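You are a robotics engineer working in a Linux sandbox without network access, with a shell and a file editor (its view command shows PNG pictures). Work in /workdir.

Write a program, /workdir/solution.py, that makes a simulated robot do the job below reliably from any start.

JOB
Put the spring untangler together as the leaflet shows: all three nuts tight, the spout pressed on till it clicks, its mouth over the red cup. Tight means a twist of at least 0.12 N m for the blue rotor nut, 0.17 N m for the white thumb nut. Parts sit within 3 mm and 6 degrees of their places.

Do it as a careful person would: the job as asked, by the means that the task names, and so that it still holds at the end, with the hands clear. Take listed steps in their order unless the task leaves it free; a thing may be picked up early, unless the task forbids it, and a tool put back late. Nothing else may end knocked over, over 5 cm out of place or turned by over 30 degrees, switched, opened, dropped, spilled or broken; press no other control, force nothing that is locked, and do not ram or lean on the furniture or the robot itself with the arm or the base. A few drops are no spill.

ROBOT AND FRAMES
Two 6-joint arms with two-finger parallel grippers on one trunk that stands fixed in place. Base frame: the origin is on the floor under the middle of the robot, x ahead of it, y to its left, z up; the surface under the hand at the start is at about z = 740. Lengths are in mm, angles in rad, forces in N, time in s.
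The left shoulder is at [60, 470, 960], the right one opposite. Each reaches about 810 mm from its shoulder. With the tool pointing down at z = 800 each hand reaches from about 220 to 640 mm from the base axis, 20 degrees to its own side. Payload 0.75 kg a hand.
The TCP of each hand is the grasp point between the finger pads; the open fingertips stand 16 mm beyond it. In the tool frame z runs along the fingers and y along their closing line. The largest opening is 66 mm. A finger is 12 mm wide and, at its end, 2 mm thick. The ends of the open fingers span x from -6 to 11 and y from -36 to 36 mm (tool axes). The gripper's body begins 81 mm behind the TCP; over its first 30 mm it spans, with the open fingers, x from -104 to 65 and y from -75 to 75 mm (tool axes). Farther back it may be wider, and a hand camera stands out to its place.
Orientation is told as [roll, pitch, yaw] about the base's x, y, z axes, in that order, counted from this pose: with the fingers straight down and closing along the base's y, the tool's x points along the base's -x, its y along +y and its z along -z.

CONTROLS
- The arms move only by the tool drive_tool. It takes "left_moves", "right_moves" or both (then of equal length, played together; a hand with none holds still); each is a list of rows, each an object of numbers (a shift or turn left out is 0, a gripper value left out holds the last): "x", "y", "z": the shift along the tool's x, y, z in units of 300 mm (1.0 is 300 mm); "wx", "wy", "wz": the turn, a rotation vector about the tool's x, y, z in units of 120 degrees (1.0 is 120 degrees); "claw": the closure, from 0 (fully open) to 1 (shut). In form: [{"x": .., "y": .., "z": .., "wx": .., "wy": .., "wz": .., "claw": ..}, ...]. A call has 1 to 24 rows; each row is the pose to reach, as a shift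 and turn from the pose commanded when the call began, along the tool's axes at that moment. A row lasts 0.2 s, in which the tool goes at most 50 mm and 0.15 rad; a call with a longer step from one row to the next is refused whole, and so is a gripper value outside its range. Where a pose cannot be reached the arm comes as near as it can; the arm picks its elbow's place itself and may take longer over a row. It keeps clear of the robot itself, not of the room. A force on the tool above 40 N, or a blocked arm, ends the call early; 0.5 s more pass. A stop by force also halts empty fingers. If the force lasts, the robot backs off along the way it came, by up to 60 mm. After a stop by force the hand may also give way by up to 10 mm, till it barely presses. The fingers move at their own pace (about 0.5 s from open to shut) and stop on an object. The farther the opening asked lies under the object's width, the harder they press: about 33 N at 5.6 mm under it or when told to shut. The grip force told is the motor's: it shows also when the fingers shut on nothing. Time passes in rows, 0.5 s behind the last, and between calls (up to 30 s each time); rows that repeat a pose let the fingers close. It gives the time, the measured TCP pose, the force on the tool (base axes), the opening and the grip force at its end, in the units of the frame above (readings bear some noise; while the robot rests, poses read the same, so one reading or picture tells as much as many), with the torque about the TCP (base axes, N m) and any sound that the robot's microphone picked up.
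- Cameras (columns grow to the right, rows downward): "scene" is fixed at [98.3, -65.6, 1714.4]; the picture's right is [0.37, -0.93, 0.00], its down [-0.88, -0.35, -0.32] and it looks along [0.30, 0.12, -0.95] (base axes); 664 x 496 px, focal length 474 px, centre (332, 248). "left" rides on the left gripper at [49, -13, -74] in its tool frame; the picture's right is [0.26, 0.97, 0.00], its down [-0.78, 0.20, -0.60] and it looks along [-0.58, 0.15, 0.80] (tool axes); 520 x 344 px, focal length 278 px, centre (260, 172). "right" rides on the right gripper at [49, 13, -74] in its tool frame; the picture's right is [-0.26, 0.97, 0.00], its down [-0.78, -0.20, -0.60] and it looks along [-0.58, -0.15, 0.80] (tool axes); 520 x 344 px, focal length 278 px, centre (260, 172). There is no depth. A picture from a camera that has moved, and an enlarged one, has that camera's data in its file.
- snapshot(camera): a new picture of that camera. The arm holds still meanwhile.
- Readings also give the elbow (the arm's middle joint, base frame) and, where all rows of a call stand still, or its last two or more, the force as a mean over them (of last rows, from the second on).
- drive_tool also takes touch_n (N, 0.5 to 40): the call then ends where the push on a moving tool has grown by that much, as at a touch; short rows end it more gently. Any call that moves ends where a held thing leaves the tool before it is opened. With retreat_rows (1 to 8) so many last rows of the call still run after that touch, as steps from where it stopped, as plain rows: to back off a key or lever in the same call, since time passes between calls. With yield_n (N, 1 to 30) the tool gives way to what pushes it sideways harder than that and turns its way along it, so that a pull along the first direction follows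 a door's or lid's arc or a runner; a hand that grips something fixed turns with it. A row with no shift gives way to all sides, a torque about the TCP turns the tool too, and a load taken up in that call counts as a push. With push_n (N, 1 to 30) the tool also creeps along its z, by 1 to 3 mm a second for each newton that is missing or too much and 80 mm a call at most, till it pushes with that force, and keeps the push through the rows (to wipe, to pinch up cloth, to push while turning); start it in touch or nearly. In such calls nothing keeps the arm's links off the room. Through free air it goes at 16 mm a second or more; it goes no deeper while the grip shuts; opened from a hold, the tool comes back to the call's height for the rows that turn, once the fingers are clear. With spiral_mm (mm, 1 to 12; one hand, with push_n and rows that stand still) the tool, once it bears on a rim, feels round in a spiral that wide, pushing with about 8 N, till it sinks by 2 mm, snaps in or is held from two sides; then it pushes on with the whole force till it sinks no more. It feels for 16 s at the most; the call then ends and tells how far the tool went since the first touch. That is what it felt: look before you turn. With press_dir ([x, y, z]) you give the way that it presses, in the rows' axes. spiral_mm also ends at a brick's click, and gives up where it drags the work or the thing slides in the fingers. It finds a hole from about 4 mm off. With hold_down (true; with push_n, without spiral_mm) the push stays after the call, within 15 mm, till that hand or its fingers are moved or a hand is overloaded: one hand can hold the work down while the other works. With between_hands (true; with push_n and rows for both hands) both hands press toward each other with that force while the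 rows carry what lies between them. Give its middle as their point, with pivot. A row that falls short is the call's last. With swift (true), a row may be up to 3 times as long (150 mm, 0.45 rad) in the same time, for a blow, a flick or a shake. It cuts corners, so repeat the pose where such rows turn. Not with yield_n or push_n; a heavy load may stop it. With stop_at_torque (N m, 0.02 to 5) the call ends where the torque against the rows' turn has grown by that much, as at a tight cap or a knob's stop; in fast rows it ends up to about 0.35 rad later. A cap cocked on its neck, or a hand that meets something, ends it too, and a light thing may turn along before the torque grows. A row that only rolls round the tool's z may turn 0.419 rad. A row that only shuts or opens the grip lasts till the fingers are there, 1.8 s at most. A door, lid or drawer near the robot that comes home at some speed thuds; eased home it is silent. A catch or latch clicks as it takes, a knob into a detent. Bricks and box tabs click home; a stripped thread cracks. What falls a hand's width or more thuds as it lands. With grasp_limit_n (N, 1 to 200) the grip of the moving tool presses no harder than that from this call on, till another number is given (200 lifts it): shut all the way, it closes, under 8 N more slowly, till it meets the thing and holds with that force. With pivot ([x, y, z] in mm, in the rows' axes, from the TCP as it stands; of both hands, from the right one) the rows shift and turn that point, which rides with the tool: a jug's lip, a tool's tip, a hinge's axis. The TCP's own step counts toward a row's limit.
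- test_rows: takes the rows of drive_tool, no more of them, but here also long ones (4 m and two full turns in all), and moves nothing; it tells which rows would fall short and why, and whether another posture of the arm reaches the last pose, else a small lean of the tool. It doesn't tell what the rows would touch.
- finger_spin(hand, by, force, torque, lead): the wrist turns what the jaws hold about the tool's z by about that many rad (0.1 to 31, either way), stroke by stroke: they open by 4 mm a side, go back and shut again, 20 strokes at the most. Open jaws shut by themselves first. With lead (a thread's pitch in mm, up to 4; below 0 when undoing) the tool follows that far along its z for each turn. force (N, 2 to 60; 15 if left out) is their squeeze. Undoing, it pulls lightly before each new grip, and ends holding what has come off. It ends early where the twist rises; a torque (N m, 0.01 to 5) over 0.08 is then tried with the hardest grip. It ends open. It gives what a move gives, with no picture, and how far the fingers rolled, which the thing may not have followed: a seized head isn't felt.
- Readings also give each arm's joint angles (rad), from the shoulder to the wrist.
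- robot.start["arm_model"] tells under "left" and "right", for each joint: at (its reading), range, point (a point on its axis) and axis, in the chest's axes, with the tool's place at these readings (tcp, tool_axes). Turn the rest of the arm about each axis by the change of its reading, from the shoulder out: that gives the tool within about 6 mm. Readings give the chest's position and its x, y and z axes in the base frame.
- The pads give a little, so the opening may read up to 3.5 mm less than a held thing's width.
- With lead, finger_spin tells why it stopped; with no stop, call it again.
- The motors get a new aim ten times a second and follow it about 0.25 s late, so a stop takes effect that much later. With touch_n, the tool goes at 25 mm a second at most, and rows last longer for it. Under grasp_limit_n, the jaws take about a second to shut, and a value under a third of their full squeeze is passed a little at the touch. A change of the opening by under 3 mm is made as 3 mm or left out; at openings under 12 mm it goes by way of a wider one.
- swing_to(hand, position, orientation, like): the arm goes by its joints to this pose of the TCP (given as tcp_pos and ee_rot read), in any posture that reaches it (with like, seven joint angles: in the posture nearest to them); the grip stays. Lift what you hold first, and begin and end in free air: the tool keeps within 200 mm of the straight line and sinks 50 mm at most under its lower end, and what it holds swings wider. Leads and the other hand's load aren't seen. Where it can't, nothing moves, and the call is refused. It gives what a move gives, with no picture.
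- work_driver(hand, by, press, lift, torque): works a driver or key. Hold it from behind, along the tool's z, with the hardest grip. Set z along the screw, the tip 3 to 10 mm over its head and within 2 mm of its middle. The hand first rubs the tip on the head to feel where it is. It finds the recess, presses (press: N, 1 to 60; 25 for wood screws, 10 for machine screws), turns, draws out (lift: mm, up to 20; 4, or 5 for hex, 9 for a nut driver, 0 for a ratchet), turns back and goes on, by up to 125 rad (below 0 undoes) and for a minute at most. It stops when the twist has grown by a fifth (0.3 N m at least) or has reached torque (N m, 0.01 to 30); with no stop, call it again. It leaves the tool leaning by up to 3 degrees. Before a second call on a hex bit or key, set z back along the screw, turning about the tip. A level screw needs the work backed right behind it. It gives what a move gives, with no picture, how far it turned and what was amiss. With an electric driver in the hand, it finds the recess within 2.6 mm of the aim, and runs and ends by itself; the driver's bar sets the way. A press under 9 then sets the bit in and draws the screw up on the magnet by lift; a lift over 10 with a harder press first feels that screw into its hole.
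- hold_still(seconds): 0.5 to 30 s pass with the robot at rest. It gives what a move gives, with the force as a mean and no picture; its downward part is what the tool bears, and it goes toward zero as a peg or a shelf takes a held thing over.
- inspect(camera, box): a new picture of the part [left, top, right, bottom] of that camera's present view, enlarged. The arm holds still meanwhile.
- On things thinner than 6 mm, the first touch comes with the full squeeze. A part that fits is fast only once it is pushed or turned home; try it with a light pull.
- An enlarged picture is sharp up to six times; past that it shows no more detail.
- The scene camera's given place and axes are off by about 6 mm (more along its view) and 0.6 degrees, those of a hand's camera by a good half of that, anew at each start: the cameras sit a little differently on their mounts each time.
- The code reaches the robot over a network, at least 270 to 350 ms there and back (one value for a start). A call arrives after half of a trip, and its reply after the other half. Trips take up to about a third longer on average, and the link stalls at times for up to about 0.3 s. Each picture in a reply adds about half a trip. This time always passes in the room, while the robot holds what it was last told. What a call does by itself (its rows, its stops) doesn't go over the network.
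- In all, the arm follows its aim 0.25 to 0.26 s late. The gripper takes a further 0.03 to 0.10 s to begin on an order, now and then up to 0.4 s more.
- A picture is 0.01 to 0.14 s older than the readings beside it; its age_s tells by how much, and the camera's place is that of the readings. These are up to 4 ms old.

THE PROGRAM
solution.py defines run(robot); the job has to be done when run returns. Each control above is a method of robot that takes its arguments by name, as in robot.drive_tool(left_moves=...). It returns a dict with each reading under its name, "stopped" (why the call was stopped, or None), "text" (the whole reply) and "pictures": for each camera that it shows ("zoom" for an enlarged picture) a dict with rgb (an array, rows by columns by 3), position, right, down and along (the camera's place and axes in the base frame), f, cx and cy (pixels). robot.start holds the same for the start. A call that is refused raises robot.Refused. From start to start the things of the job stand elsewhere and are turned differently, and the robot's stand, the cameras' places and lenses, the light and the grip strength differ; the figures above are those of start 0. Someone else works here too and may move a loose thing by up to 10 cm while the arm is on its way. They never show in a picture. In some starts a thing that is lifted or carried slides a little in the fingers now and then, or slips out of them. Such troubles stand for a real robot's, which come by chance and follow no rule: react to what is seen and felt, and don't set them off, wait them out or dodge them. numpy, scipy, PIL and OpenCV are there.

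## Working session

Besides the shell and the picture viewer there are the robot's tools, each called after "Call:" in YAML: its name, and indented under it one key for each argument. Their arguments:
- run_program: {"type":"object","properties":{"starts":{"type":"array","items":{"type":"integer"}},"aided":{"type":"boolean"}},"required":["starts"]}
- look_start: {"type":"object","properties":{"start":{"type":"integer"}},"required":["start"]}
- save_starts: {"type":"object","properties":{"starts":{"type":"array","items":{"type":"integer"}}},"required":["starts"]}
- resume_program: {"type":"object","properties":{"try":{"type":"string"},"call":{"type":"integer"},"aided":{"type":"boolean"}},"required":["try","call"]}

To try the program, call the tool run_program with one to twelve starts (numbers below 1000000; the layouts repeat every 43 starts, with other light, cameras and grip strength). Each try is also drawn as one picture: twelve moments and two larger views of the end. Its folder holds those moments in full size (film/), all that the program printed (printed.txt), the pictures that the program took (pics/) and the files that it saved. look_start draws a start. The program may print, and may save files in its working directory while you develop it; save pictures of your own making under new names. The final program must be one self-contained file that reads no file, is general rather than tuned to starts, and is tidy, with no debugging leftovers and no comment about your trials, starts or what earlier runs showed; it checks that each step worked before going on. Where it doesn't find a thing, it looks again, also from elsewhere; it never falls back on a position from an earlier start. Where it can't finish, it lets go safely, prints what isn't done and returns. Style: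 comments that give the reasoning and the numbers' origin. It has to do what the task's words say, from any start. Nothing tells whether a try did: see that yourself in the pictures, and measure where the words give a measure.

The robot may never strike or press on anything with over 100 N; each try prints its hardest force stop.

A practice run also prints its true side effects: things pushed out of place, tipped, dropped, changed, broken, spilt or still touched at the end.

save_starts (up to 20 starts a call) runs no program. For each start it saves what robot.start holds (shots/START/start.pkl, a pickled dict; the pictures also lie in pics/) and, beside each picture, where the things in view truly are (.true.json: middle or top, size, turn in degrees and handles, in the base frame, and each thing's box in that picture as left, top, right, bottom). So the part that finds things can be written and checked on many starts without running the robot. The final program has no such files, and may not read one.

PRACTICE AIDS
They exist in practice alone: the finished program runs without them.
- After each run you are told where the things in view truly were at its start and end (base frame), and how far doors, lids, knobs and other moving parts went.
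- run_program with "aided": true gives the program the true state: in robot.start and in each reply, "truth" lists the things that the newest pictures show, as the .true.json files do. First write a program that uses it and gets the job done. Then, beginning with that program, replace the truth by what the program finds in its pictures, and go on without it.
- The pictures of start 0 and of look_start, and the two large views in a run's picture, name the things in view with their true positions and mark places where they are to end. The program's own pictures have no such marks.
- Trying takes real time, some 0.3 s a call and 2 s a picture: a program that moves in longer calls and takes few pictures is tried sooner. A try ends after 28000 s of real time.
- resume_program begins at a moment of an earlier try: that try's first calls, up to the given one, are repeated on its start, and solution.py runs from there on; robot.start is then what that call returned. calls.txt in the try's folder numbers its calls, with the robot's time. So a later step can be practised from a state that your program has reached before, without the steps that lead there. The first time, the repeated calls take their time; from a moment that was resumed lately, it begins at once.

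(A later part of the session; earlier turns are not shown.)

```bash
cd /workdir; cat src/60_bench.py
```

```text
# ------------------------------------------------------------------------- moving and looking

PARKED = {hand: pose((250, -400 * MIRROR[hand], 1100), DOWN) for hand in HANDS}
# The table within the arms' reach, in cells that one enlarged picture shows sharply enough.
CELLS = [np.array([(x + dx, y + dy, TABLE) for dx, dy in product((0, 160), (0, 190))])
         for x, y in product(range(190, 660, 160), range(-370, 380, 190))]
TOWER = skin("base")[skin("base")[:, 2] > 14]         # all of the base but its plate
LOOKOUTS = [np.array([x, y, TABLE]) for y, x in product((30, 240, -200), (530, 320))]


def log(*words):
    print(*words, flush=True)


class Bench:
    """What is known of the table, how the arms move over it, and how things are found on it."""

    def __init__(self, robot):
        self.rig = Rig(robot)
        self.arms = self.rig.arms
        self.base, self.board, self.parts = Part("base"), Part("board"), make_parts()
        self.clutter = Clutter()
        self.clutter.carve(self.rig.lenses["scene"])
        self.course = []                              # poses that the base is about to go through
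        self.mirages = []                             # where a close look didn't find a part
        self.shunned = []                             # points where nothing is to be set down
        self.failed_grips = []                        # as poses of the tool
        self.doubts = set()                           # to be told at the end
        self.rng, self.calibrated = np.random.default_rng(0), False

    # What stands where.

    def holder(self, part):
        return next((a for a in self.arms.values() if a.holding and a.holding[0] is part), None)

    def other(self, arm):
        return next(a for a in self.arms.values() if a is not arm)

    def watcher(self, point):
        """The arm that is to look at a point: the nearer one, unless its view is blocked."""
        return min(self.arms.values(),
                   key=lambda arm: (bool(arm.holding), norm(point - SHOULDER[arm.hand])))

    def loose(self):
        return [p for p in self.parts if not p.fitted and p.T is not None and not self.holder(p)]

    def body(self, part):
        """A part's shape; for the base, together with all that has been fitted to it."""
        return alone(part.name) + [(p.shape, raised(p.place, p.height)) for p in self.parts
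                                   if p.fitted and part is self.base]

    def things(self, without=()):
        """(part, pose) of all that has a model and isn't in a hand."""
        things = [(p, p.T) for p in (self.base, self.board, *self.loose()) if p.T is not None]
        if self.base not in without:
            things += [(p, self.base.T @ raised(p.place, p.height)) for p in self.parts if p.fitted]
        return [(p, T) for p, T in things if p not in without]

    def room(self, without=(), extra=()):
        return Room(self.clutter.points(), PLATFORM, *extra,
                    *(apply(T, skin(p.name)) for p, T in self.things(without)))

    def site(self):
        """Where the base is going to stand."""
        return self.course[-1] if self.course else self.base.T

    def later_room(self, part, without=(), extra=()):
        """The room as it will be when this part's turn comes."""
        turns = [k for k, p in enumerate(self.parts) if p.name == part.name]
        built = [apply(self.site() @ p.place, skin(p.name)) for p in self.parts[:turns[-1]]]
        built.append(smeared(apply(self.site(), skin("base")), 8 * bool(self.course)))
        return self.room([part, self.base, *self.parts[:turns[0]], *without], [*built, *extra])

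    def load(self, arm):
        """The gripper's points and those of what it holds."""
        cloud = gripper(round(arm.opening))
        if arm.holding:
            part, H = arm.holding
            points = apply(H, skin(part.name)[::5])
            cloud = np.vstack([cloud, np.c_[points, np.ones(len(points))]])
        return cloud

    def outline(self, arm):
        return apply(arm.tool(), self.load(arm)[:, :3])

    # Moving.

    def checked(self, arm, reply):
        if arm.holding:
            self.feel_held(arm, "left the tool" in (reply["stopped"] or ""))
        if reply["stopped"]:
            raise Trouble(f"the {arm.hand} arm was stopped: {reply['stopped']}")

    def feel_held(self, arm, gone=False):
        """The fingers close up when a thing leaves them."""
        part = arm.holding[0]
        if gone or arm.opening < max(0.3, 0.5 * part.hold.width - 2):
            arm.holding, part.T = None, None
            part.astray = norm((arm.tool() - self.base.T)[:2, 3]) < 150
            arm.open_to(part.hold.opening, grasp_limit_n=200)
            raise Trouble(f"the {part.name} has slipped out of the fingers")

    def travel(self, arm, T):
        other, parking = self.other(arm), T is PARKED[arm.hand]
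        if not parking and not other.holding:
            self.park(other)
        goal = arm.joints(T)
        if goal is None:
            raise Trouble(f"the {arm.hand} arm can't reach there")
        room = self.room(extra=[self.outline(other)])
        path, short = route(arm, goal, room, self.load(arm))
        if short > 1 and not parking:
            raise Trouble(f"the {arm.hand} arm has no clear way")
        speed = 14.0 if short > 0.7 else 26.0 if arm.holding else 36.0
        self.checked(arm, arm.follow(path, speed))
        arm.correct_aim(path)

    def park(self, arm):
        if norm(gap(arm.tool(), PARKED[arm.hand])[:3]) > 60:
            self.travel(arm, PARKED[arm.hand])

    def slide(self, arm, T, speed=12.0):
        self.checked(arm, arm.slide(T, speed))

    def lower(self, arm, T):
        """Goes down to T in short stages, or until the hand stops following.

        The joints are soft, so an aim a few mm beyond a contact presses with a few newtons.
        """
        stalls = 0
        for _ in range(14):
            left = (arm.tool() - T)[2, 3]
            if left < 0.5 or stalls == 2:
                break
            self.slide(arm, raised(T, left - min(7.0, left + 2) - 2 * stalls), speed=3.0)
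            stalls = stalls + 1 if left - (arm.tool() - T)[2, 3] < 0.8 else 0

    def viewpoints(self, arm, target, count):
        """Postures high over the table from which the target shows just beyond the fingers."""
        mount, room, found = camera_mount(arm.hand), self.room(), []
        ray = mount[:3, :3] @ unit((0, -0.22, 1))
        for _ in range(20000):
            eye = self.rng.uniform((240, -330, 1030), (560, 330, 1160))
            R, sight = rz(self.rng.uniform(-PI, PI)) @ DOWN, unit(target - eye)
            R = turn(unit(np.cross(R @ ray, sight)) * np.arccos(R @ ray @ sight)) @ R
            T = pose(eye - R @ mount[:3, 3], R)
            cost, q = strain(arm, T)
            if cost < 6 and T[2, 3] > 970 and room.clearance(T, self.load(arm), 45) > 40:
                found.append(q)
                if len(found) == count:
                    return np.array(found)
        raise Trouble(f"the {arm.hand} arm has nowhere to look from")

    def look_from_above(self, arm, target):
        """Each time from a new place: the nearest to the target of a few."""
        tools = [arm.tool(q) for q in self.viewpoints(arm, target, 4)]
        self.travel(arm, min(tools, key=lambda T: norm(T[:3, 3] - target)))

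    # Looking at a thing that is believed to be somewhere.

    def close_view(self, camera, part, T, cov, margin, earlier=()):
        """A new close-up, and the part fitted to it and to any earlier ones."""
        picture = self.rig.close_up(camera, apply(T, skin(part.name)[::20]), margin)
        if picture is None:
            return None, Fit(T)
        others = [(p.shape, A) for p, A in self.things([part]) if norm((A - T)[:3, 3]) < 200]
        for arm in self.arms.values():
            if arm.holding and arm.holding[0] is not part:
                others.append((arm.holding[0].shape, arm.tool() @ arm.holding[1]))
            if arm.holding and arm.hand != camera:
                others.append((fingers_shape(round(arm.opening)), arm.tool()))
        # The rotor's disc fits at any turn, so its blades are tried all round.
        turns = ROUND[:6] if part.name == "rotor" and part in self.loose() else ROUND[:1]
        fits = [(T @ S, fit([picture, *earlier], self.body(part), T @ S, cov, others))
                for S in turns]
        T, found = max(fits, key=lambda tried: tried[1].edges + 0.02 * (tried is fits[0]))
        if not earlier:
            found.T = tempered(part.name, found, T, cov, picture.pose[:3, 3])
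        return picture, found

    def update(self, arm, part, shift):
        """Brings a loose part's pose up to date; tells whether it showed."""
        # A propped spout is tilted far, and its fit takes several rounds to get there.
        rounds, good = (4, 0.65) if part.name == "spout" else (2, 0.0)
        cov, margin, best = resting(part, part.T, shift), 6 + 2 * shift, 0.0
        for _ in range(rounds):
            found = self.close_view(arm.hand, part, part.T, cov, margin)[1]
            if convincing(part.name, found, expected=True) and found.edges > best:
                part.T, best = levelled(part.name, found.T), found.edges
            if best > good:
                break
            cov, margin = resting(part, part.T, 9, height=7, tilt=5), 30
        return best > 0

    def look_at(self, arm, part, shift):
        if part is self.base:
            self.check_base(arm, shift)
        elif not self.update(arm, part, shift):
            self.doubt_place(part)
            raise Trouble(f"the {part.name} isn't where it was")

    def watch(self, camera):
        """Notices a loose part that has been moved, and may now be in a hand's way: the bare table
        shows where it was, as nothing would that only hid it. One alarm for each will do."""
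        picture = self.rig.snapshot(camera)
        self.clutter.carve(picture)
        bare = cv2.distanceTransform(np.uint8(picture.colour("green") > 0.6), cv2.DIST_L2, 3)
        for part in self.loose():
            points = apply(part.T, skin(part.name))
            mm = picture.read(bare, points) * norm((part.T - picture.pose)[:3, 3]) / picture.f
            tr("   watch", camera, part.name, np.quantile(mm, (0.5, 0.8, 0.9)))  #DEV
            if np.quantile(mm, 0.8) > 7 and not part.missed and part.name != "drum":
                part.missed = True
                raise Trouble(f"the {part.name} has been moved")

    def doubt_place(self, part):
        """The part has to be found anew, and near here only a hand's camera will be believed."""
        self.mirages.append((part.name, middle_of(part.name, part.T)))
        part.T = None

    def look_at_base(self, arm, shift):
        """Fits the base to new pictures until it holds still; tells whether it showed."""
        for _ in range(5):
            before, cov = self.base.T, spread([shift, shift, 0.2], [0.1, 0.1, 0.7 * shift])
            found = self.close_view(arm.hand, self.base, before, cov, 3 * shift)[1]
            if found.edges < 0.48 or found.count < 60:
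                return False
            # It stands level on the table, and what counts is where its upper end is.
            self.base.T = flat(*apply(found.T, 90 * UP)[:2], yaw_of(found.T), before[2, 3])
            moved = norm(gap(before, self.base.T) * (1, 1, 0, 0, 0, 80))
            if max(shift, moved) < 2:
                break
            shift = max(min(shift, moved / 2), 0.8)
        return True

    def check_base(self, arm, shift):
        """Brings the base's pose up to date; if it doesn't show from here, the hand goes up."""
        if not self.look_at_base(arm, shift):
            self.find_base(arm)

    def find_base(self, arm):
        """From above all of the base shows, so that a wrong match is told from the right one."""
        if arm.holding:                               # that would block the view
            self.park(arm)
            arm = self.other(arm)
        for k in range(5):
            if k == 2 and self.search([self.base]):
                break
            self.look_from_above(arm, apply(self.base.T, (34, 0, 90)))
            if self.look_at_base(arm, 9.0):
                return
        raise Trouble("the base is nowhere to be seen")

    def measure_held(self, arm, camera=None):
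        """Finds how the part really lies in the fingers; tells whether it showed."""
        self.feel_held(arm)
        part, H = arm.holding
        T, pads = arm.tool() @ H, arm.tool() @ pose((PAD_X, 0, 10))
        # It can slide and turn between the pads far more than across them.
        for shift, degrees in (((1.2, 0.5, 1.2), (2, 3, 2)), ((4, 1, 4), (5, 14, 6))):
            cov = spinless(part, seen_from(pads, T, shift, degrees))
            picture, found = self.close_view(camera or arm.hand, part, T, cov, 8 + 3 * shift[0])
            if found.count >= 20 and found.edges > 0.45:
                arm.holding = part, inv(arm.tool(None if camera else picture.q)) @ found.T
                return True
        return False

    # Searching the table.

    def grounded(self, part, T, eye):
        """One view tells little of distance: T is moved along the line of sight until the thing
        rests on the table, the peg board or the base's plate."""
        if perched(part.name, T):
            return T
        points = apply(T, skin(part.name))
        floor = np.full(len(points), TABLE)
        for slab, top in ((self.board, 12), (self.base, 10)):
            if slab.T is not None and part in self.parts:
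                normals, limits, _ = slab.shape.blocks[0]
                below = apply(inv(slab.T), points) * (1, 1, 0) + 5 * UP
                floor[(below @ normals.T < limits - 3).all(1)] = TABLE + top
        ray = eye - middle_of(part.name, T)
        return pose(ray / ray[2] * (floor - points[:, 2]).max()) @ T

    def identify(self, camera, part, guesses):
        """Tries the best guesses for each resting attitude on close-ups; the winner or None."""
        name, size, tried, best = part.name, size_of(part.name), [], (0.72, None)
        alike = Room(*(apply(T, skin(p.name)) for p, T in self.things([part])
                       if colour_of(p.name) == colour_of(name) and p in self.parts))
        beside = Room(*(apply(p.T, skin(p.name)) for p in self.loose() if p is not part)).points
        # From afar, the same thing would be mistaken for the part again.
        wrong = [at for kind, at in self.mirages if kind == name and camera == "scene"]
        guesses = [guess for guess in guesses
                   if all(norm(middle_of(name, guess[2]) - at) > 9 + 0.4 * size for at in wrong)]
        guesses.sort(key=lambda guess: -guess[0])
        for merit, rest, T in guesses:
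            middle, near = middle_of(name, T), [at for k, at in tried if k == rest]
            if (merit < (0.55 if rest else 0.4) * guesses[0][0] or len(near) == (2 if rest else 4)
                    or any(norm(middle - at) < size for at in near)
                    or alike.tree.query(middle)[0] < 8.5):
                continue
            tried.append((rest, middle))
            T = self.grounded(part, T, self.rig.camera_pose(camera)[:3, 3])
            cov = resting(part, T, 2 + 0.06 * size, *((8, 14) if name == "spout" else (3, 1)))
            picture, found = self.close_view(camera, part, T, cov, 14)
            if name == "spout":                       # its outline changes as it tilts
                picture, found = self.close_view(camera, part, found.T, 0.4 * cov, 14)
            if convincing(name, found):
                # Upside down, a thing shows only some of the same edges, and those fit as well.
                # So does the rim of some larger thing, on one side, and any straight edge fits the
                # circles of a thing on its side. A mere glimpse fits anything.
                on_side = name not in SAME and abs(found.T[2, 2]) < 0.3
                merit = (found.merit + 0.12 * (rest <= 0)
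                         - (3 if on_side else 1.5) * max(0.45 - found.all_round, 0)
                         - 0.6 * spill(picture, name, found.T, beside)
                         - 0.3 * ramp(found.count, 70, 20))
                if merit > best[0]:
                    best = merit, self.grounded(part, levelled(name, found.T), picture.pose[:3, 3])
        return best[1]

    def search_on_top(self, part):
        """Looks for a dropped part on the untangler: about its own place, or lying on top."""
        place = self.base.T @ part.place
        level = LID_TOP if part.name == "cup" else part.place[2, 3]
        cell = apply(self.base.T, level * UP) + [*product((-35, 35), (-35, 35), [0])]
        arm = self.watcher(place[:3, 3])
        self.look_from_above(arm, place[:3, 3])
        picture = self.rig.close_up(arm.hand, cell, 50)
        guesses = scan(picture, part.name, self.body(part), cell) if picture else []
        guesses.append((max([0.3] + [merit for merit, *_ in guesses]), -1,
                        raised(place, min(part.entry / 2, 6))))
        part.T = self.identify(arm.hand, part, guesses)

    def search(self, parts):
        """Looks for things all over the table, with the scene camera and then with the hands'
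        from one place after another. Returns those that it doesn't find."""
        # What may lie on top of others, or carry them, comes first.
        missing = sorted(parts, key=lambda part: part.name not in ("base", "board", "spout"))
        for target in [None, *LOOKOUTS]:
            if not missing:
                break
            if target is None:
                camera, cells = "scene", CELLS
                for arm in self.arms.values():
                    self.park(arm)
            else:
                arm = self.watcher(target)
                camera, cells = arm.hand, [c for c in CELLS if norm(c.mean(0) - target) < 240]
                self.look_from_above(arm, target)
                arm.open_to(WIDEST)
            guesses = {part.name: [] for part in missing}
            # The base's round tower would pass for the faint drum.
            tower = () if self.base in missing else apply(self.base.T, TOWER)
            for cell in cells:
                picture = self.rig.close_up(camera, np.vstack([cell, cell + 50 * UP]), 30)
                if picture is not None:
                    self.clutter.carve(picture)
                    for name, part in {part.name: part for part in missing}.items():
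                        guesses[name] += scan(picture, name, self.body(part), cell, tower)
            for part in missing[:]:
                T = self.identify(camera, part, guesses[part.name])
                # From afar, a cup or a nut looks much the same either way up.
                if T is not None and (camera != "scene" or T[2, 2] > -0.9):
                    part.T = T
                    self.clutter.explain(apply(T, skin(part.name)))
                    missing.remove(part)
        return missing

    # Calibration.

    def base_view(self, picture, shift, degrees):
        """The base as a camera that may be this far off shows it, first wide, then enlarged."""
        B = self.base.T
        cov = seen_from(picture.pose, B, shift, degrees) + spread((10, 10, 3), (0.5, 0.5, 2))
        found = fit([picture], alone("base"), B, cov)
        picture.cache.clear()
        if found.edges > 0.45:
            picture = self.rig.close_up(picture.camera, apply(found.T, skin("base")[::50]), 10)
            found = fit([picture], alone("base"), found.T,
                        np.linalg.inv(0.1 * found.information + np.linalg.inv(cov)))
            picture.cache.clear()
            if found.edges > 0.58:
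                return [(picture, inv(picture.pose) @ found.T, found.information)]
        return []

    def finger_view(self, arm, picture):
        tool, blinds, picture.blinds = arm.tool(picture.q), picture.blinds, []
        found = fit([picture], [(fingers_shape(picture.opening), np.eye(4))], tool,
                    seen_from(picture.pose, tool, 4, 0.3) + spread(0.01, 0.01))
        picture.blinds = blinds
        return [(picture, inv(picture.pose) @ found.T, found.information)] * (found.edges > 0.85)

    def calibrate(self):
        """Each hand camera looks at the base from eight sides, and at its own fingers."""
        if self.search([self.base]):
            raise Trouble("the base is nowhere to be seen")
        scene_views, base_views, finger_views, wide = [], [], [], []
        for arm in self.arms.values():
            postures = self.viewpoints(arm, apply(self.base.T, (34, 0, 70)), 120)
            scaled, chosen, views = postures / postures.std(0), [0], []
            while len(chosen) < 8:                    # as unlike as can be
                apart = np.linalg.norm(scaled[:, None] - scaled[chosen], axis=2).min(1)
                chosen.append(apart.argmax())
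            for k, q in enumerate(sorted(postures[chosen], key=lambda q: q[5])):
                # An arm may be in the scene camera's way, so it tries until it has a good view.
                scene_views = scene_views or self.base_view(self.rig.snapshot("scene"), 6, 0.6)
                self.travel(arm, arm.tool(q))
                arm.open_to((WIDEST, 48)[k % 2])
                wide.append(self.rig.snapshot(arm.hand))
                finger_views += self.finger_view(arm, wide[-1])
                views += self.base_view(wide[-1], 8, 2.5)
            if len(views) < 6:
                raise Trouble(f"the {arm.hand} camera doesn't make out the base")
            base_views += views
        self.base.T, misses = self.rig.calibrate(scene_views + base_views, finger_views,
                                                 self.base.T)
        log(f"calibrated on {len(scene_views)} + {len(base_views)} + {len(finger_views)} views, "
            f"which miss by {np.median(misses):.1f} to {misses.max():.1f} standard deviations")
        if np.quantile(misses, 0.8) > 6:
            raise Trouble("the views of the base disagree")
        self.clutter, self.calibrated = Clutter(), True
        for picture in wide:
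            self.rig.place(picture)
            self.clutter.carve(picture)
            picture.cache.clear()
        self.clutter.carve(self.rig.snapshot("scene"))
        self.clutter.explain(apply(self.base.T, skin("base")))
```

```bash
cd /workdir; grep -h "watch" runs/053_start*/trace.txt | head -20; grep -h "watch" runs/053_start*/trace.txt | wc -l
```

```text
[147]    watch scene rotor [0. 0. 0.]
[147]    watch scene blue nut [0. 0. 0.]
[147]    watch scene drum [ 1.82  7.82 11.45]
[147]    watch scene lid [0.   0.   1.72]
[147]    watch scene white nut [0. 0. 0.]
[147]    watch scene white nut [0. 0. 0.]
[147]    watch scene cup [0. 0. 0.]
[147]    watch scene spout [0. 0. 0.]
[147]    watch scene funnel [0. 0. 0.]
[150]    watch scene rotor [0. 0. 0.]
[150]    watch scene blue nut [0. 0. 0.]
[150]    watch scene drum [ 1.82  7.27 10.66]
[150]    watch scene lid [0.   0.   1.72]
[150]    watch scene white nut [0. 0. 0.]
[150]    watch scene white nut [0. 0. 0.]
[150]    watch scene cup [0. 0. 0.]
[150]    watch scene spout [0. 0. 0.]
[150]    watch scene funnel [0. 0. 0.]
[151]    watch left rotor [0. 0. 0.]
[151]    watch left blue nut [0. 0. 0.]
3504
```

```bash
cd /workdir; cat > /tmp/w.py <<'E'
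import re,glob,collections,numpy as np
d=collections.defaultdict(list)
for f in sorted(glob.glob('runs/053_start*/trace.txt')):
    for l in open(f):
        m=re.match(r'\[(\d+)\]\s+watch (\w+) ([a-z ]+) \[(.*)\]',l)
        if m:
            q=[float(x) for x in m[4].split()]
            d[(m[3],'scene' if m[2]=='scene' else 'hand')].append((q[1],q[0],f.split('/')[1],m[1]))
for k,v in sorted(d.items()):
    a=np.array([x[0] for x in v]); b=np.array([x[1] for x in v])
    print(k,len(v),'q80 max',a.max(),'p99',np.quantile(a,.99).round(1),'q50 max',b.max(), sorted(v)[-3:])
E
python3 /tmp/w.py
```

```text
('blue nut', 'hand') 65 q80 max 0.0 p99 0.0 q50 max 0.0 [(0.0, 0.0, '053_start288', '208'), (0.0, 0.0, '053_start288', '250'), (0.0, 0.0, '053_start288', '280')]
('blue nut', 'scene') 167 q80 max 0.0 p99 0.0 q50 max 0.0 [(0.0, 0.0, '053_start288', '249'), (0.0, 0.0, '053_start288', '275'), (0.0, 0.0, '053_start288', '279')]
('cup', 'hand') 143 q80 max 0.0 p99 0.0 q50 max 0.0 [(0.0, 0.0, '053_start288', '614'), (0.0, 0.0, '053_start288', '646'), (0.0, 0.0, '053_start288', '770')]
('cup', 'scene') 375 q80 max 0.0 p99 0.0 q50 max 0.0 [(0.0, 0.0, '053_start288', '645'), (0.0, 0.0, '053_start288', '765'), (0.0, 0.0, '053_start288', '769')]
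('drum', 'hand') 77 q80 max 34.64 p99 15.7 q50 max 3.83 [(7.61, 1.44, '053_start278', '424'), (9.71, 3.83, '053_start285', '471'), (34.64, 2.99, '053_start287', '150')]
('drum', 'scene') 203 q80 max 21.97 p99 21.4 q50 max 9.81 [(21.36, 8.88, '053_start253', '245'), (21.97, 8.88, '053_start253', '499'), (21.97, 9.38, '053_start253', '177')]
('funnel', 'hand') 171 q80 max 0.0 p99 0.0 q50 max 0.0 [(0.0, 0.0, '053_start288', '814'), (0.0, 0.0, '053_start288', '887'), (0.0, 0.0, '053_start288', '916')]
('funnel', 'scene') 441 q80 max 0.0 p99 0.0 q50 max 0.0 [(0.0, 0.0, '053_start288', '886'), (0.0, 0.0, '053_start288', '912'), (0.0, 0.0, '053_start288', '915')]
('lid', 'hand') 89 q80 max 0.0 p99 0.0 q50 max 0.0 [(0.0, 0.0, '053_start288', '280'), (0.0, 0.0, '053_start288', '449'), (0.0, 0.0, '053_start288', '495')]
('lid', 'scene') 226 q80 max 0.0 p99 0.0 q50 max 0.0 [(0.0, 0.0, '053_start288', '448'), (0.0, 0.0, '053_start288', '491'), (0.0, 0.0, '053_start288', '494')]
('rotor', 'hand') 47 q80 max 0.0 p99 0.0 q50 max 0.0 [(0.0, 0.0, '053_start288', '149'), (0.0, 0.0, '053_start288', '181'), (0.0, 0.0, '053_start288', '208')]
('rotor', 'scene') 119 q80 max 0.0 p99 0.0 q50 max 0.0 [(0.0, 0.0, '053_start288', '180'), (0.0, 0.0, '053_start288', '204'), (0.0, 0.0, '053_start288', '207')]
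('spout', 'hand') 155 q80 max 0.0 p99 0.0 q50 max 0.0 [(0.0, 0.0, '053_start288', '646'), (0.0, 0.0, '053_start288', '770'), (0.0, 0.0, '053_start288', '814')]
('spout', 'scene') 391 q80 max 0.0 p99 0.0 q50 max 0.0 [(0.0, 0.0, '053_start288', '769'), (0.0, 0.0, '053_start288', '810'), (0.0, 0.0, '053_start288', '813')]
('white nut', 'hand') 239 q80 max 1.09 p99 0.0 q50 max 0.0 [(0.0, 0.0, '053_start288', '614'), (0.0, 0.0, '053_start288', '646'), (1.09, 0.0, '053_start287', '302')]
('white nut', 'scene') 596 q80 max 0.0 p99 0.0 q50 max 0.0 [(0.0, 0.0, '053_start288', '613'), (0.0, 0.0, '053_start288', '641'), (0.0, 0.0, '053_start288', '645')]
```

```bash
cd /workdir; cat src/65_hands.py
```

```text
# -------------------------------------------------------------------------- handling the parts

HOVER = 55.0                                          # how far before a grip the hand looks
ASIDE = 45.0                                          # from there to a second viewpoint


class Grip:
    """A hold, turned about the part's axis, for one arm: G is the tool in the part's frame."""

    def __init__(self, cost, arm, hold, G):
        self.cost, self.arm, self.hold, self.G = cost, arm, hold, G


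@lru_cache(maxsize=None)
def usable_holds(name, snug=False):
    """The holds at which the open gripper clears the part itself, also on the way in."""
    room = Room(skin(name))
    return [hold for hold in (map(Hold.snug, HOLDS[name]) if snug else HOLDS[name])
            if all(room.clearance(backed(hold.G, d), gripper(hold.opening)) > 1.5
                   for d in (0, 12, 30))]


def onward_holds(name, T, was_over):
    """The holds that get a part that lies at T nearer to upright. The tool leans by 52 degrees at
    most, so a part that was upside down is first laid on its side, then turned round from above."""
    holds = usable_holds(name)
    if name == "spout":
        return [hold for hold in holds if not hold.fits]
    if was_over and T[2, 2] > -0.5:
        return [hold for hold in holds if hold.G[2, 2] < 0.1]
    rest = flat(0, 0) @ RESTS[name][int(T[2, 2] < -0.5)]
    return [hold for hold in holds
            if any(tool[2, 2] < -0.6 and above_table(tool, gripper(hold.opening)) > 1.2
                   for tool in (rest @ S @ hold.G for S in ROUND[::12]))]


def attitudes(part, takers):
    """(In which attitude, for whom) a part may be set down, the best first: none more fallen over
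    than it is now. With no taker in mind, it may at last be let go as it hangs in the hand."""
    rests = [(rest, takers) for rest in RESTS[part.name]
             if part.name == "spout" or rest[2, 2] > part.T[2, 2] - 0.5]
    if not takers:
        return rests + [(laid(part.name, part.T), [])]
    if part.name != "spout" and len(rests) > 1:       # to stand it up is a gain wherever it is
        rests.insert(1, (rests[0][0], []))
    return rests


def lies_on(upper, lower):
    """Whether one loose part reaches over another."""
    above, below = (apply(part.T, skin(part.name)) for part in (upper, lower))
    over = cKDTree(below[:, :2]).query(above[:, :2])[0] < 1.5
    under = cKDTree(above[:, :2]).query(below[:, :2])[0] < 1.5
    return over.sum() > 40 and above[over, 2].mean() > below[under, 2].mean() + 3


class Hands(Bench):
    """Picking things up, setting them down and passing them from hand to hand."""

    def each_grip(self, part, T, room, holds=None, turns=None, lift=45.0, arms=None):
        """The best way for each arm and hold to have the part at T."""
        holds = usable_holds(part.name) if holds is None else holds
        for arm, hold in product(arms or self.arms.values(), holds):
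            tools = [(*strain(arm, T @ S @ hold.G), T @ S @ hold.G) for S in turns or part.same
                     if (T @ S @ hold.G)[2, 2] < -0.5]
            best, cloud = (np.inf, None), gripper(hold.opening)
            for cost, q, tool in sorted(tools, key=lambda t: t[0]):
                if cost >= best[0]:
                    break
                ways = [backed(tool, HOVER), raised(tool, lift)]
                cost = max(cost, *(strain(arm, way)[0] for way in ways))
                if cost >= best[0] or above_table(tool, cloud) < 1.2:
                    continue
                clear = min(room.clearance(tool, cloud), room.clearance(tool, forearm(arm.hand, q)))
                for way in [backed(tool, 20), raised(tool, 20), *ways]:
                    clear = min(clear, room.clearance(way, cloud)) if clear > hold.margin else clear
                if clear > hold.margin:
                    # What has failed once is tried from another side: 35 degrees or 20 mm away.
                    cost += 2 * sum(abs((tool - failed) * (1, 1, 1, 0.03)).max() < 0.6
                                    for failed in self.failed_grips)
                    best = min(best, (cost + (7 / clear) ** 2, tool), key=lambda t: t[0])
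            if best[1] is not None:
                yield Grip(best[0] + hold.cost, arm, hold, inv(T) @ best[1])

    def grips(self, *what, **how):
        return sorted(self.each_grip(*what, **how), key=lambda grip: grip.cost)

    def graspable(self, part, room):
        return any(self.each_grip(part, part.T, room))

    def carried(self, part, grip, T, room, turns, lift):
        """The best of T's turns for a part that is held with this grip; None if none will do."""
        grips = self.grips(part, T, room, [grip.hold.slid(grip.G)], turns, lift, [grip.arm])
        return T @ grips[0].G @ inv(grip.G) if grips else None

    def grip_of(self, arm):
        part, H = arm.holding
        return Grip(0.0, arm, part.hold, inv(H))

    # Picking up and setting down.

    def reach_for(self, part, grip):
        """Puts the open fingers round a thing, looking at it twice on the way."""
        arm, hold = grip.arm, grip.hold
        wide = self.room().clearance(backed(part.T @ grip.G, HOVER), gripper(WIDEST)) > 6
        opening = WIDEST if wide else hold.opening
        arm.open_to(min(opening, max(arm.opening, hold.opening)), grasp_limit_n=200)
        self.watch("scene")
        self.travel(arm, backed(part.T @ grip.G, HOVER))
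        if abs(arm.opening - opening) > 2:
            arm.open_to(opening)
        if self.holder(part):
            self.size_up(arm, part)
        else:
            self.watch("scene")
            self.watch(arm.hand)
            self.look_at(arm, part, 4.0)
        if min(self.room([part]).clearance(part.T @ grip.G, gripper(hold.opening)) - 1.0,
               above_table(part.T @ grip.G, gripper(hold.opening))) < 0:
            raise Trouble(f"there is no room for the fingers at the {part.name}")
        arm.open_to(hold.opening)
        if norm(gap(arm.tool(), backed(part.T @ grip.G, HOVER))[:3]) > 25:
            self.travel(arm, backed(part.T @ grip.G, HOVER))
        self.slide(arm, backed(part.T @ grip.G, 22))
        arm.home_in(backed(part.T @ grip.G, 22), across=1.5, height=4, degrees=1.5)
        self.look_at(arm, part, 1.0)
        if norm(gap(arm.tool(), backed(part.T @ grip.G, 22))[:3]) > 20:
            raise Trouble(f"the hand has lost its way to the {part.name}")
        self.slide(arm, backed(part.T @ grip.G, 2), speed=5.0)
        arm.home_in(part.T @ grip.G, (0, 0, 10), across=0.9 if "nut" in part.name else 1.2,
                    height=1.2, degrees=1.2)

    def close(self, arm, part, hold):
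        arm.open_to(0, grasp_limit_n=GRIP_LIMIT.get(part.name, 200))
        # The pads give, so the opening reads up to 3.5 mm less than the width.
        if not max(0.3, hold.width - 5) < arm.opening < hold.width + 3:
            arm.open_to(hold.opening, grasp_limit_n=200)
            self.back_off(arm)
            raise Trouble(f"the fingers didn't close on the {part.name} as they should")

    def grasp(self, part, grip):
        self.failed_grips.append(part.T @ grip.G)                     # unless it works out
        self.reach_for(part, grip)
        self.close(grip.arm, part, grip.hold)
        self.failed_grips.pop()

    def pick_up(self, part, grip):
        """From the table or out of the other hand."""
        arm, giver = grip.arm, self.holder(part)
        self.grasp(part, grip)
        H = inv(arm.tool()) @ part.T
        H[1, 3] -= apply(H @ grip.G, (0, 0, 10))[1]                    # closing has centred it
        if giver:
            self.let_go(giver)
        arm.holding, part.hold, part.astray = (part, H), grip.hold, False
        part.came_from = None if giver else part.T
        if giver:
            self.back_off(giver)
            self.measure_held(arm, giver.hand)        # its own camera sees it from one end only
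        else:
            self.lift(arm, 40)
        self.measure_held(arm)

    def is_fast(self, arm):
        """Pulls straight up, a little harder each time. A loose part weighs next to nothing, so it
        follows while only the joints' friction of about 5 N shows; 20 N would lift the base."""
        start = arm.tool()
        for aim in [arm.pushing(force * UP) for force in np.arange(2, 20, 2.5)]:
            self.checked(arm, arm.ease_to(aim))
            log("  pull", arm.force, (arm.tool() - start)[:3, 3])  #DEV
            if arm.force[2] < -11:
                break
            if (arm.tool() - start)[2, 3] > 6:
                return False
        arm.relax()
        return True

    def lift(self, arm, height):
        """Lifts what is held, or lets go of it if it is fast on the untangler."""
        (part, H), start = arm.holding, arm.tool()
        if perched(part.name, start @ H) and self.is_fast(arm):
            self.let_go(arm)
            part.fitted = norm((part.T - self.base.T @ part.place)[:2, 3]) < 20
            part.tight = part.fitted and part.name == "spout"
            self.back_off(arm)
            raise Trouble(f"the {part.name} is fast where it is")
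        self.slide(arm, raised(start, 14), speed=5.0)
        self.slide(arm, raised(start, height), speed=8.0)

    def let_go(self, arm):
        part, H = arm.holding
        part.T, arm.holding = arm.tool() @ H, None
        arm.relax()                                   # else the hand would drop as it opens
        arm.open_to(part.hold.opening, grasp_limit_n=200)

    def back_off(self, arm):
        self.slide(arm, backed(arm.tool(), 20), speed=5.0)
        if arm.joints(backed(arm.tool(), HOVER - 20)) is not None:
            self.slide(arm, backed(arm.tool(), HOVER - 20))

    def set_down(self, arm, T):
        part = arm.holding[0]
        self.watch("scene")
        self.shunned.append(apply(T, skin(part.name)))                # unless it gets down there
        self.travel(arm, raised(T, 30) @ inv(arm.holding[1]))
        self.watch("scene")
        self.measure_held(arm)
        goal = T @ inv(arm.holding[1])
        self.slide(arm, raised(goal, 5), speed=6.0)
        if (arm.tool() - goal)[2, 3] < 15:
            arm.home_in(raised(goal, 4), across=3, height=3, degrees=1.5, tries=8)
            self.lower(arm, goal)
        log("  set down", (arm.tool() - goal)[:3, 3])  #DEV
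        if (arm.tool() - goal)[2, 3] > 10:
            self.slide(arm, raised(arm.tool(), 30), speed=6.0)
            raise Trouble(f"something is in the way under the {part.name}")
        self.shunned.pop()
        self.let_go(arm)
        part.T = levelled(part.name, part.T)
        self.back_off(arm)
        self.look_at(arm, part, 3.0)

    # Moving parts about on the table.

    def spots(self, part, arm, takers, rest):
        """Free places for a part in this attitude, the best first: its pose there, and the turns
        that fit in."""
        space = self.clutter.space(np.vstack([
            self.room([part]).points, self.later_room(part).points, *self.shunned,
            *(apply(B, skin("base")) for B in self.course)]))
        xy = self.clutter.xy[::2, ::2].reshape(-1, 2)
        far, stretch = (np.min([np.linalg.norm(xy - SHOULDER[a.hand][:2], axis=1) for a in arms], 0)
                        for arms in (takers or [arm], [arm]))
        remote = (((far - 520).clip(0) / 35) ** 2 + ((stretch - 520).clip(0) / 70) ** 2
                  + ((260 - xy[:, 0]).clip(0) / 20) ** 2
                  + np.linalg.norm(xy - part.T[:2, 3], axis=1) / 500)
        spins = part.same if abs(rest[2, 2]) < 0.99 else ROUND[:1]
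        foot = np.unique((apply(rest, skin(part.name)) / 9).round() * (9, 9, 0), axis=0)
        spare = np.array([space[self.clutter.cells(xy[:, None] + apply(S, foot)[:, :2])].min(1)
                          for S in ROUND]).T
        most, chosen, spots = spare.max(1), [], []
        for k in np.argsort(np.where(most < 7, np.inf, remote + (24 / most.clip(1)) ** 2)):
            if most[k] < 7 or len(chosen) == 28:
                break
            if all(norm(xy[k] - at) >= 25 for at in chosen):
                chosen.append(xy[k])
                turns = [[inv(rest) @ S @ rest @ spin for spin in spins]
                         for S, mm in zip(ROUND, spare[k]) if mm >= max(min(most[k] - 6, 16), 7)]
                # A fallen part can be righted from one end only, so each turn counts as a place.
                spots += [(flat(*xy[k]) @ rest, some)
                          for some in (turns[::2] if len(spins) > 1 else [sum(turns, [])])]
        return spots

    def spot(self, part, grip, takers, spots, direct):
        """The first of these places to which this grip can take a part, and where one of the
        takers (if any are named) can go on with it: if `direct`, with a hold that can fit it."""
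        room, later = self.room([part]), self.later_room(part)
        # Not every hold that can pick a part up can also put it in its place.
        fitting = [hold for hold in usable_holds(part.name) if hold.fits]
        fitting = [g.hold for g in self.each_grip(part, self.site() @ part.place, later, fitting,
                                                  part.turns, part.hover, takers)] or fitting
        for T, turns in spots:
            T = self.carried(part, grip, T, room, turns, 30)
            if T is None:
                continue
            arms, holds, most = takers, fitting if direct else usable_holds(part.name), np.inf
            if T[2, 2] <= 0.99:
                holds = onward_holds(part.name, T, part.T[2, 2] < -0.9)
            # Either hand may right a fallen part, but an awkward grip seldom gets it anywhere.
            if T[2, 2] <= 0.9 and part.name != "spout":
                arms, most = None, 5.0 if direct else np.inf
            onward = (g.cost < most for g in self.each_grip(part, T, later, holds, arms=arms))
            if (not takers or any(onward)) and not self.hems_in(part, T):
                return T
        return None

    def hems_in(self, part, T):
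        """Whether a part set down at T would keep the hands from a neighbour."""
        there = [smeared(apply(T, skin(part.name)), 6)]
        return any(not self.graspable(p, self.later_room(p, [part], there))
                   and self.graspable(p, self.later_room(p, [part]))
                   for p in self.loose() if p is not part and norm((p.T - T)[:2, 3]) < 150)

    def shift(self, part, takers, direct=True):
        """Moves a loose part to a free spot where a taker can get at it; tells whether there was
        a way."""
        self.uncover(part)
        room, snug = self.room([part]), usable_holds(part.name, snug=True)
        grips = self.grips(part, part.T, room) or self.grips(part, part.T, room, snug)
        for rest, wanted in attitudes(part, takers):
            spots, tried = {}, []
            for grip in grips:
                # The lean decides how far out the part can be set down, so each lean gets its turn.
                tried.append((grip.arm, round(grip.G[2, 2], 1)))
                if tried.count(tried[-1]) > 3:
                    continue
                if grip.arm not in spots:
                    spots[grip.arm] = self.spots(part, grip.arm, wanted, rest)
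                if self.spot(part, grip, wanted, spots[grip.arm], direct) is not None:
                    log(f"  moving the {part.name} with the {grip.arm.hand} hand")
                    self.pick_up(part, grip)
                    self.put_away(grip.arm, takers)
                    return True
        return False

    def put_away(self, arm, takers):
        (part, H), grip = arm.holding, self.grip_of(arm)
        part.T = arm.tool() @ H
        for hoped, direct in ((takers, True), (takers, False), ([], False)):
            for rest, wanted in attitudes(part, hoped):
                T = self.spot(part, grip, wanted, self.spots(part, arm, wanted, rest), direct)
                if T is not None:
                    return self.set_down(arm, T)
        if part.came_from is None:
            raise Trouble(f"there is nowhere to set the {part.name} down")
        self.set_down(arm, part.came_from)

    def free_hands(self, but=None):
        for arm in self.arms.values():
            if arm.holding and arm.holding[0] is not but:
                self.put_away(arm, self.takers(arm.holding[0]))

    def takers(self, part):
        """The arm that is to take a part from the table."""
        at = apply(self.site(), part.place[:3, 3])
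        arm = min(self.arms.values(), key=lambda arm: norm((at - SHOULDER[arm.hand])[:2]))
        return [self.other(arm) if part.name == "spout" else arm]

    def clear_away(self, part):
        return self.shift(part, self.takers(part)) or self.shift(part, [])

    def uncover(self, part):
        for other in self.loose():
            if other is not part and lies_on(other, part) and not self.clear_away(other):
                raise Trouble(f"the {other.name} can't be taken off the {part.name}")

    def make_room(self, part):
        """Moves the neighbours that keep the hands from a part; tells whether there were any."""
        if self.graspable(part, self.room([part])):
            return False
        near = sorted(self.loose(), key=lambda p: norm((p.T - part.T)[:3, 3]))[1:4]
        return any(self.graspable(part, self.room([part, *group]))
                   and all(map(self.clear_away, group))
                   for count in (1, 2) for group in combinations(near, count))

    def free_and_move(self, part):
        return self.clear_away(part) or self.make_room(part) and self.clear_away(part)

    # From hand to hand.

    def meeting(self, given, placings):
        """The other hand's best grip on a part that is held with `given`, and the part's pose in
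        the air for that; None if the two hands would be in each other's way."""
        giver, best = given.arm, (np.inf, None, None)
        points = gripper(given.hold.opening)[:, :3]
        there = Room(*(apply(backed(given.G, d), points) for d in (0, 25)))
        for grip in placings:
            clear = min(there.clearance(backed(grip.G, d), gripper(grip.hold.opening))
                        for d in (0, 25, HOVER))
            if grip.arm is giver or clear < 4:
                continue
            # The hands lean toward each other alike, each from its own side.
            down = unit(given.G[:3, 2] + grip.G[:3, 2])
            across = unit(given.G[:3, 2] - grip.G[:3, 2]) * MIRROR[giver.hand]
            R = np.array([np.cross(down, across), across, -down])
            stations = [(g.arm, backed(g.G, d)) for g in (given, grip) for d in (0, HOVER)]
            stations.append((grip.arm, pose(ASIDE * given.G[:3, 2]) @ backed(grip.G, HOVER)))
            for _ in range(60):
                T = pose(self.rng.uniform((280, -70, 1000), (420, 70, 1070)),
                         turn(self.rng.normal(size=3) * (0.15, 0.3, 0.5)) @ R)
                cost = (grip.cost + (10 / clear) ** 2
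                        + np.mean([strain(arm, T @ G)[0] for arm, G in stations]))
                if cost < best[0]:
                    best = cost, grip, T
        return best

    def size_up(self, arm, part):
        """Finds a part that the other hand holds out. With both hands leaning, the arms disagree
        by up to 15 mm, and one view tells little of distance; so a second is taken from aside."""
        cov = spinless(part, seen_from(pose(middle_of(part.name, part.T)), part.T, 7, 2.5))
        picture, found = self.close_view(arm.hand, part, part.T, cov, 25)
        if picture is not None:
            self.slide(arm, pose(ASIDE * self.other(arm).tool()[:3, 2]) @ arm.tool())
            found = self.close_view(arm.hand, part, found.T, cov, 25, [picture])[1]
        if not convincing(part.name, found, expected=True):
            raise Trouble(f"the {part.name} doesn't show in the other hand")
        part.T = found.T

    def hand_over(self, part, giver, placings):
        _, grip, T = self.meeting(self.grip_of(giver), placings)
        if grip is None:
            return self.put_away(giver, self.takers(part))
        log(f"  passing the {part.name} to the {grip.arm.hand} hand")
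        self.travel(giver, T @ inv(giver.holding[1]))
        self.measure_held(giver)
        part.T = giver.tool() @ giver.holding[1]
        self.pick_up(part, grip)
```

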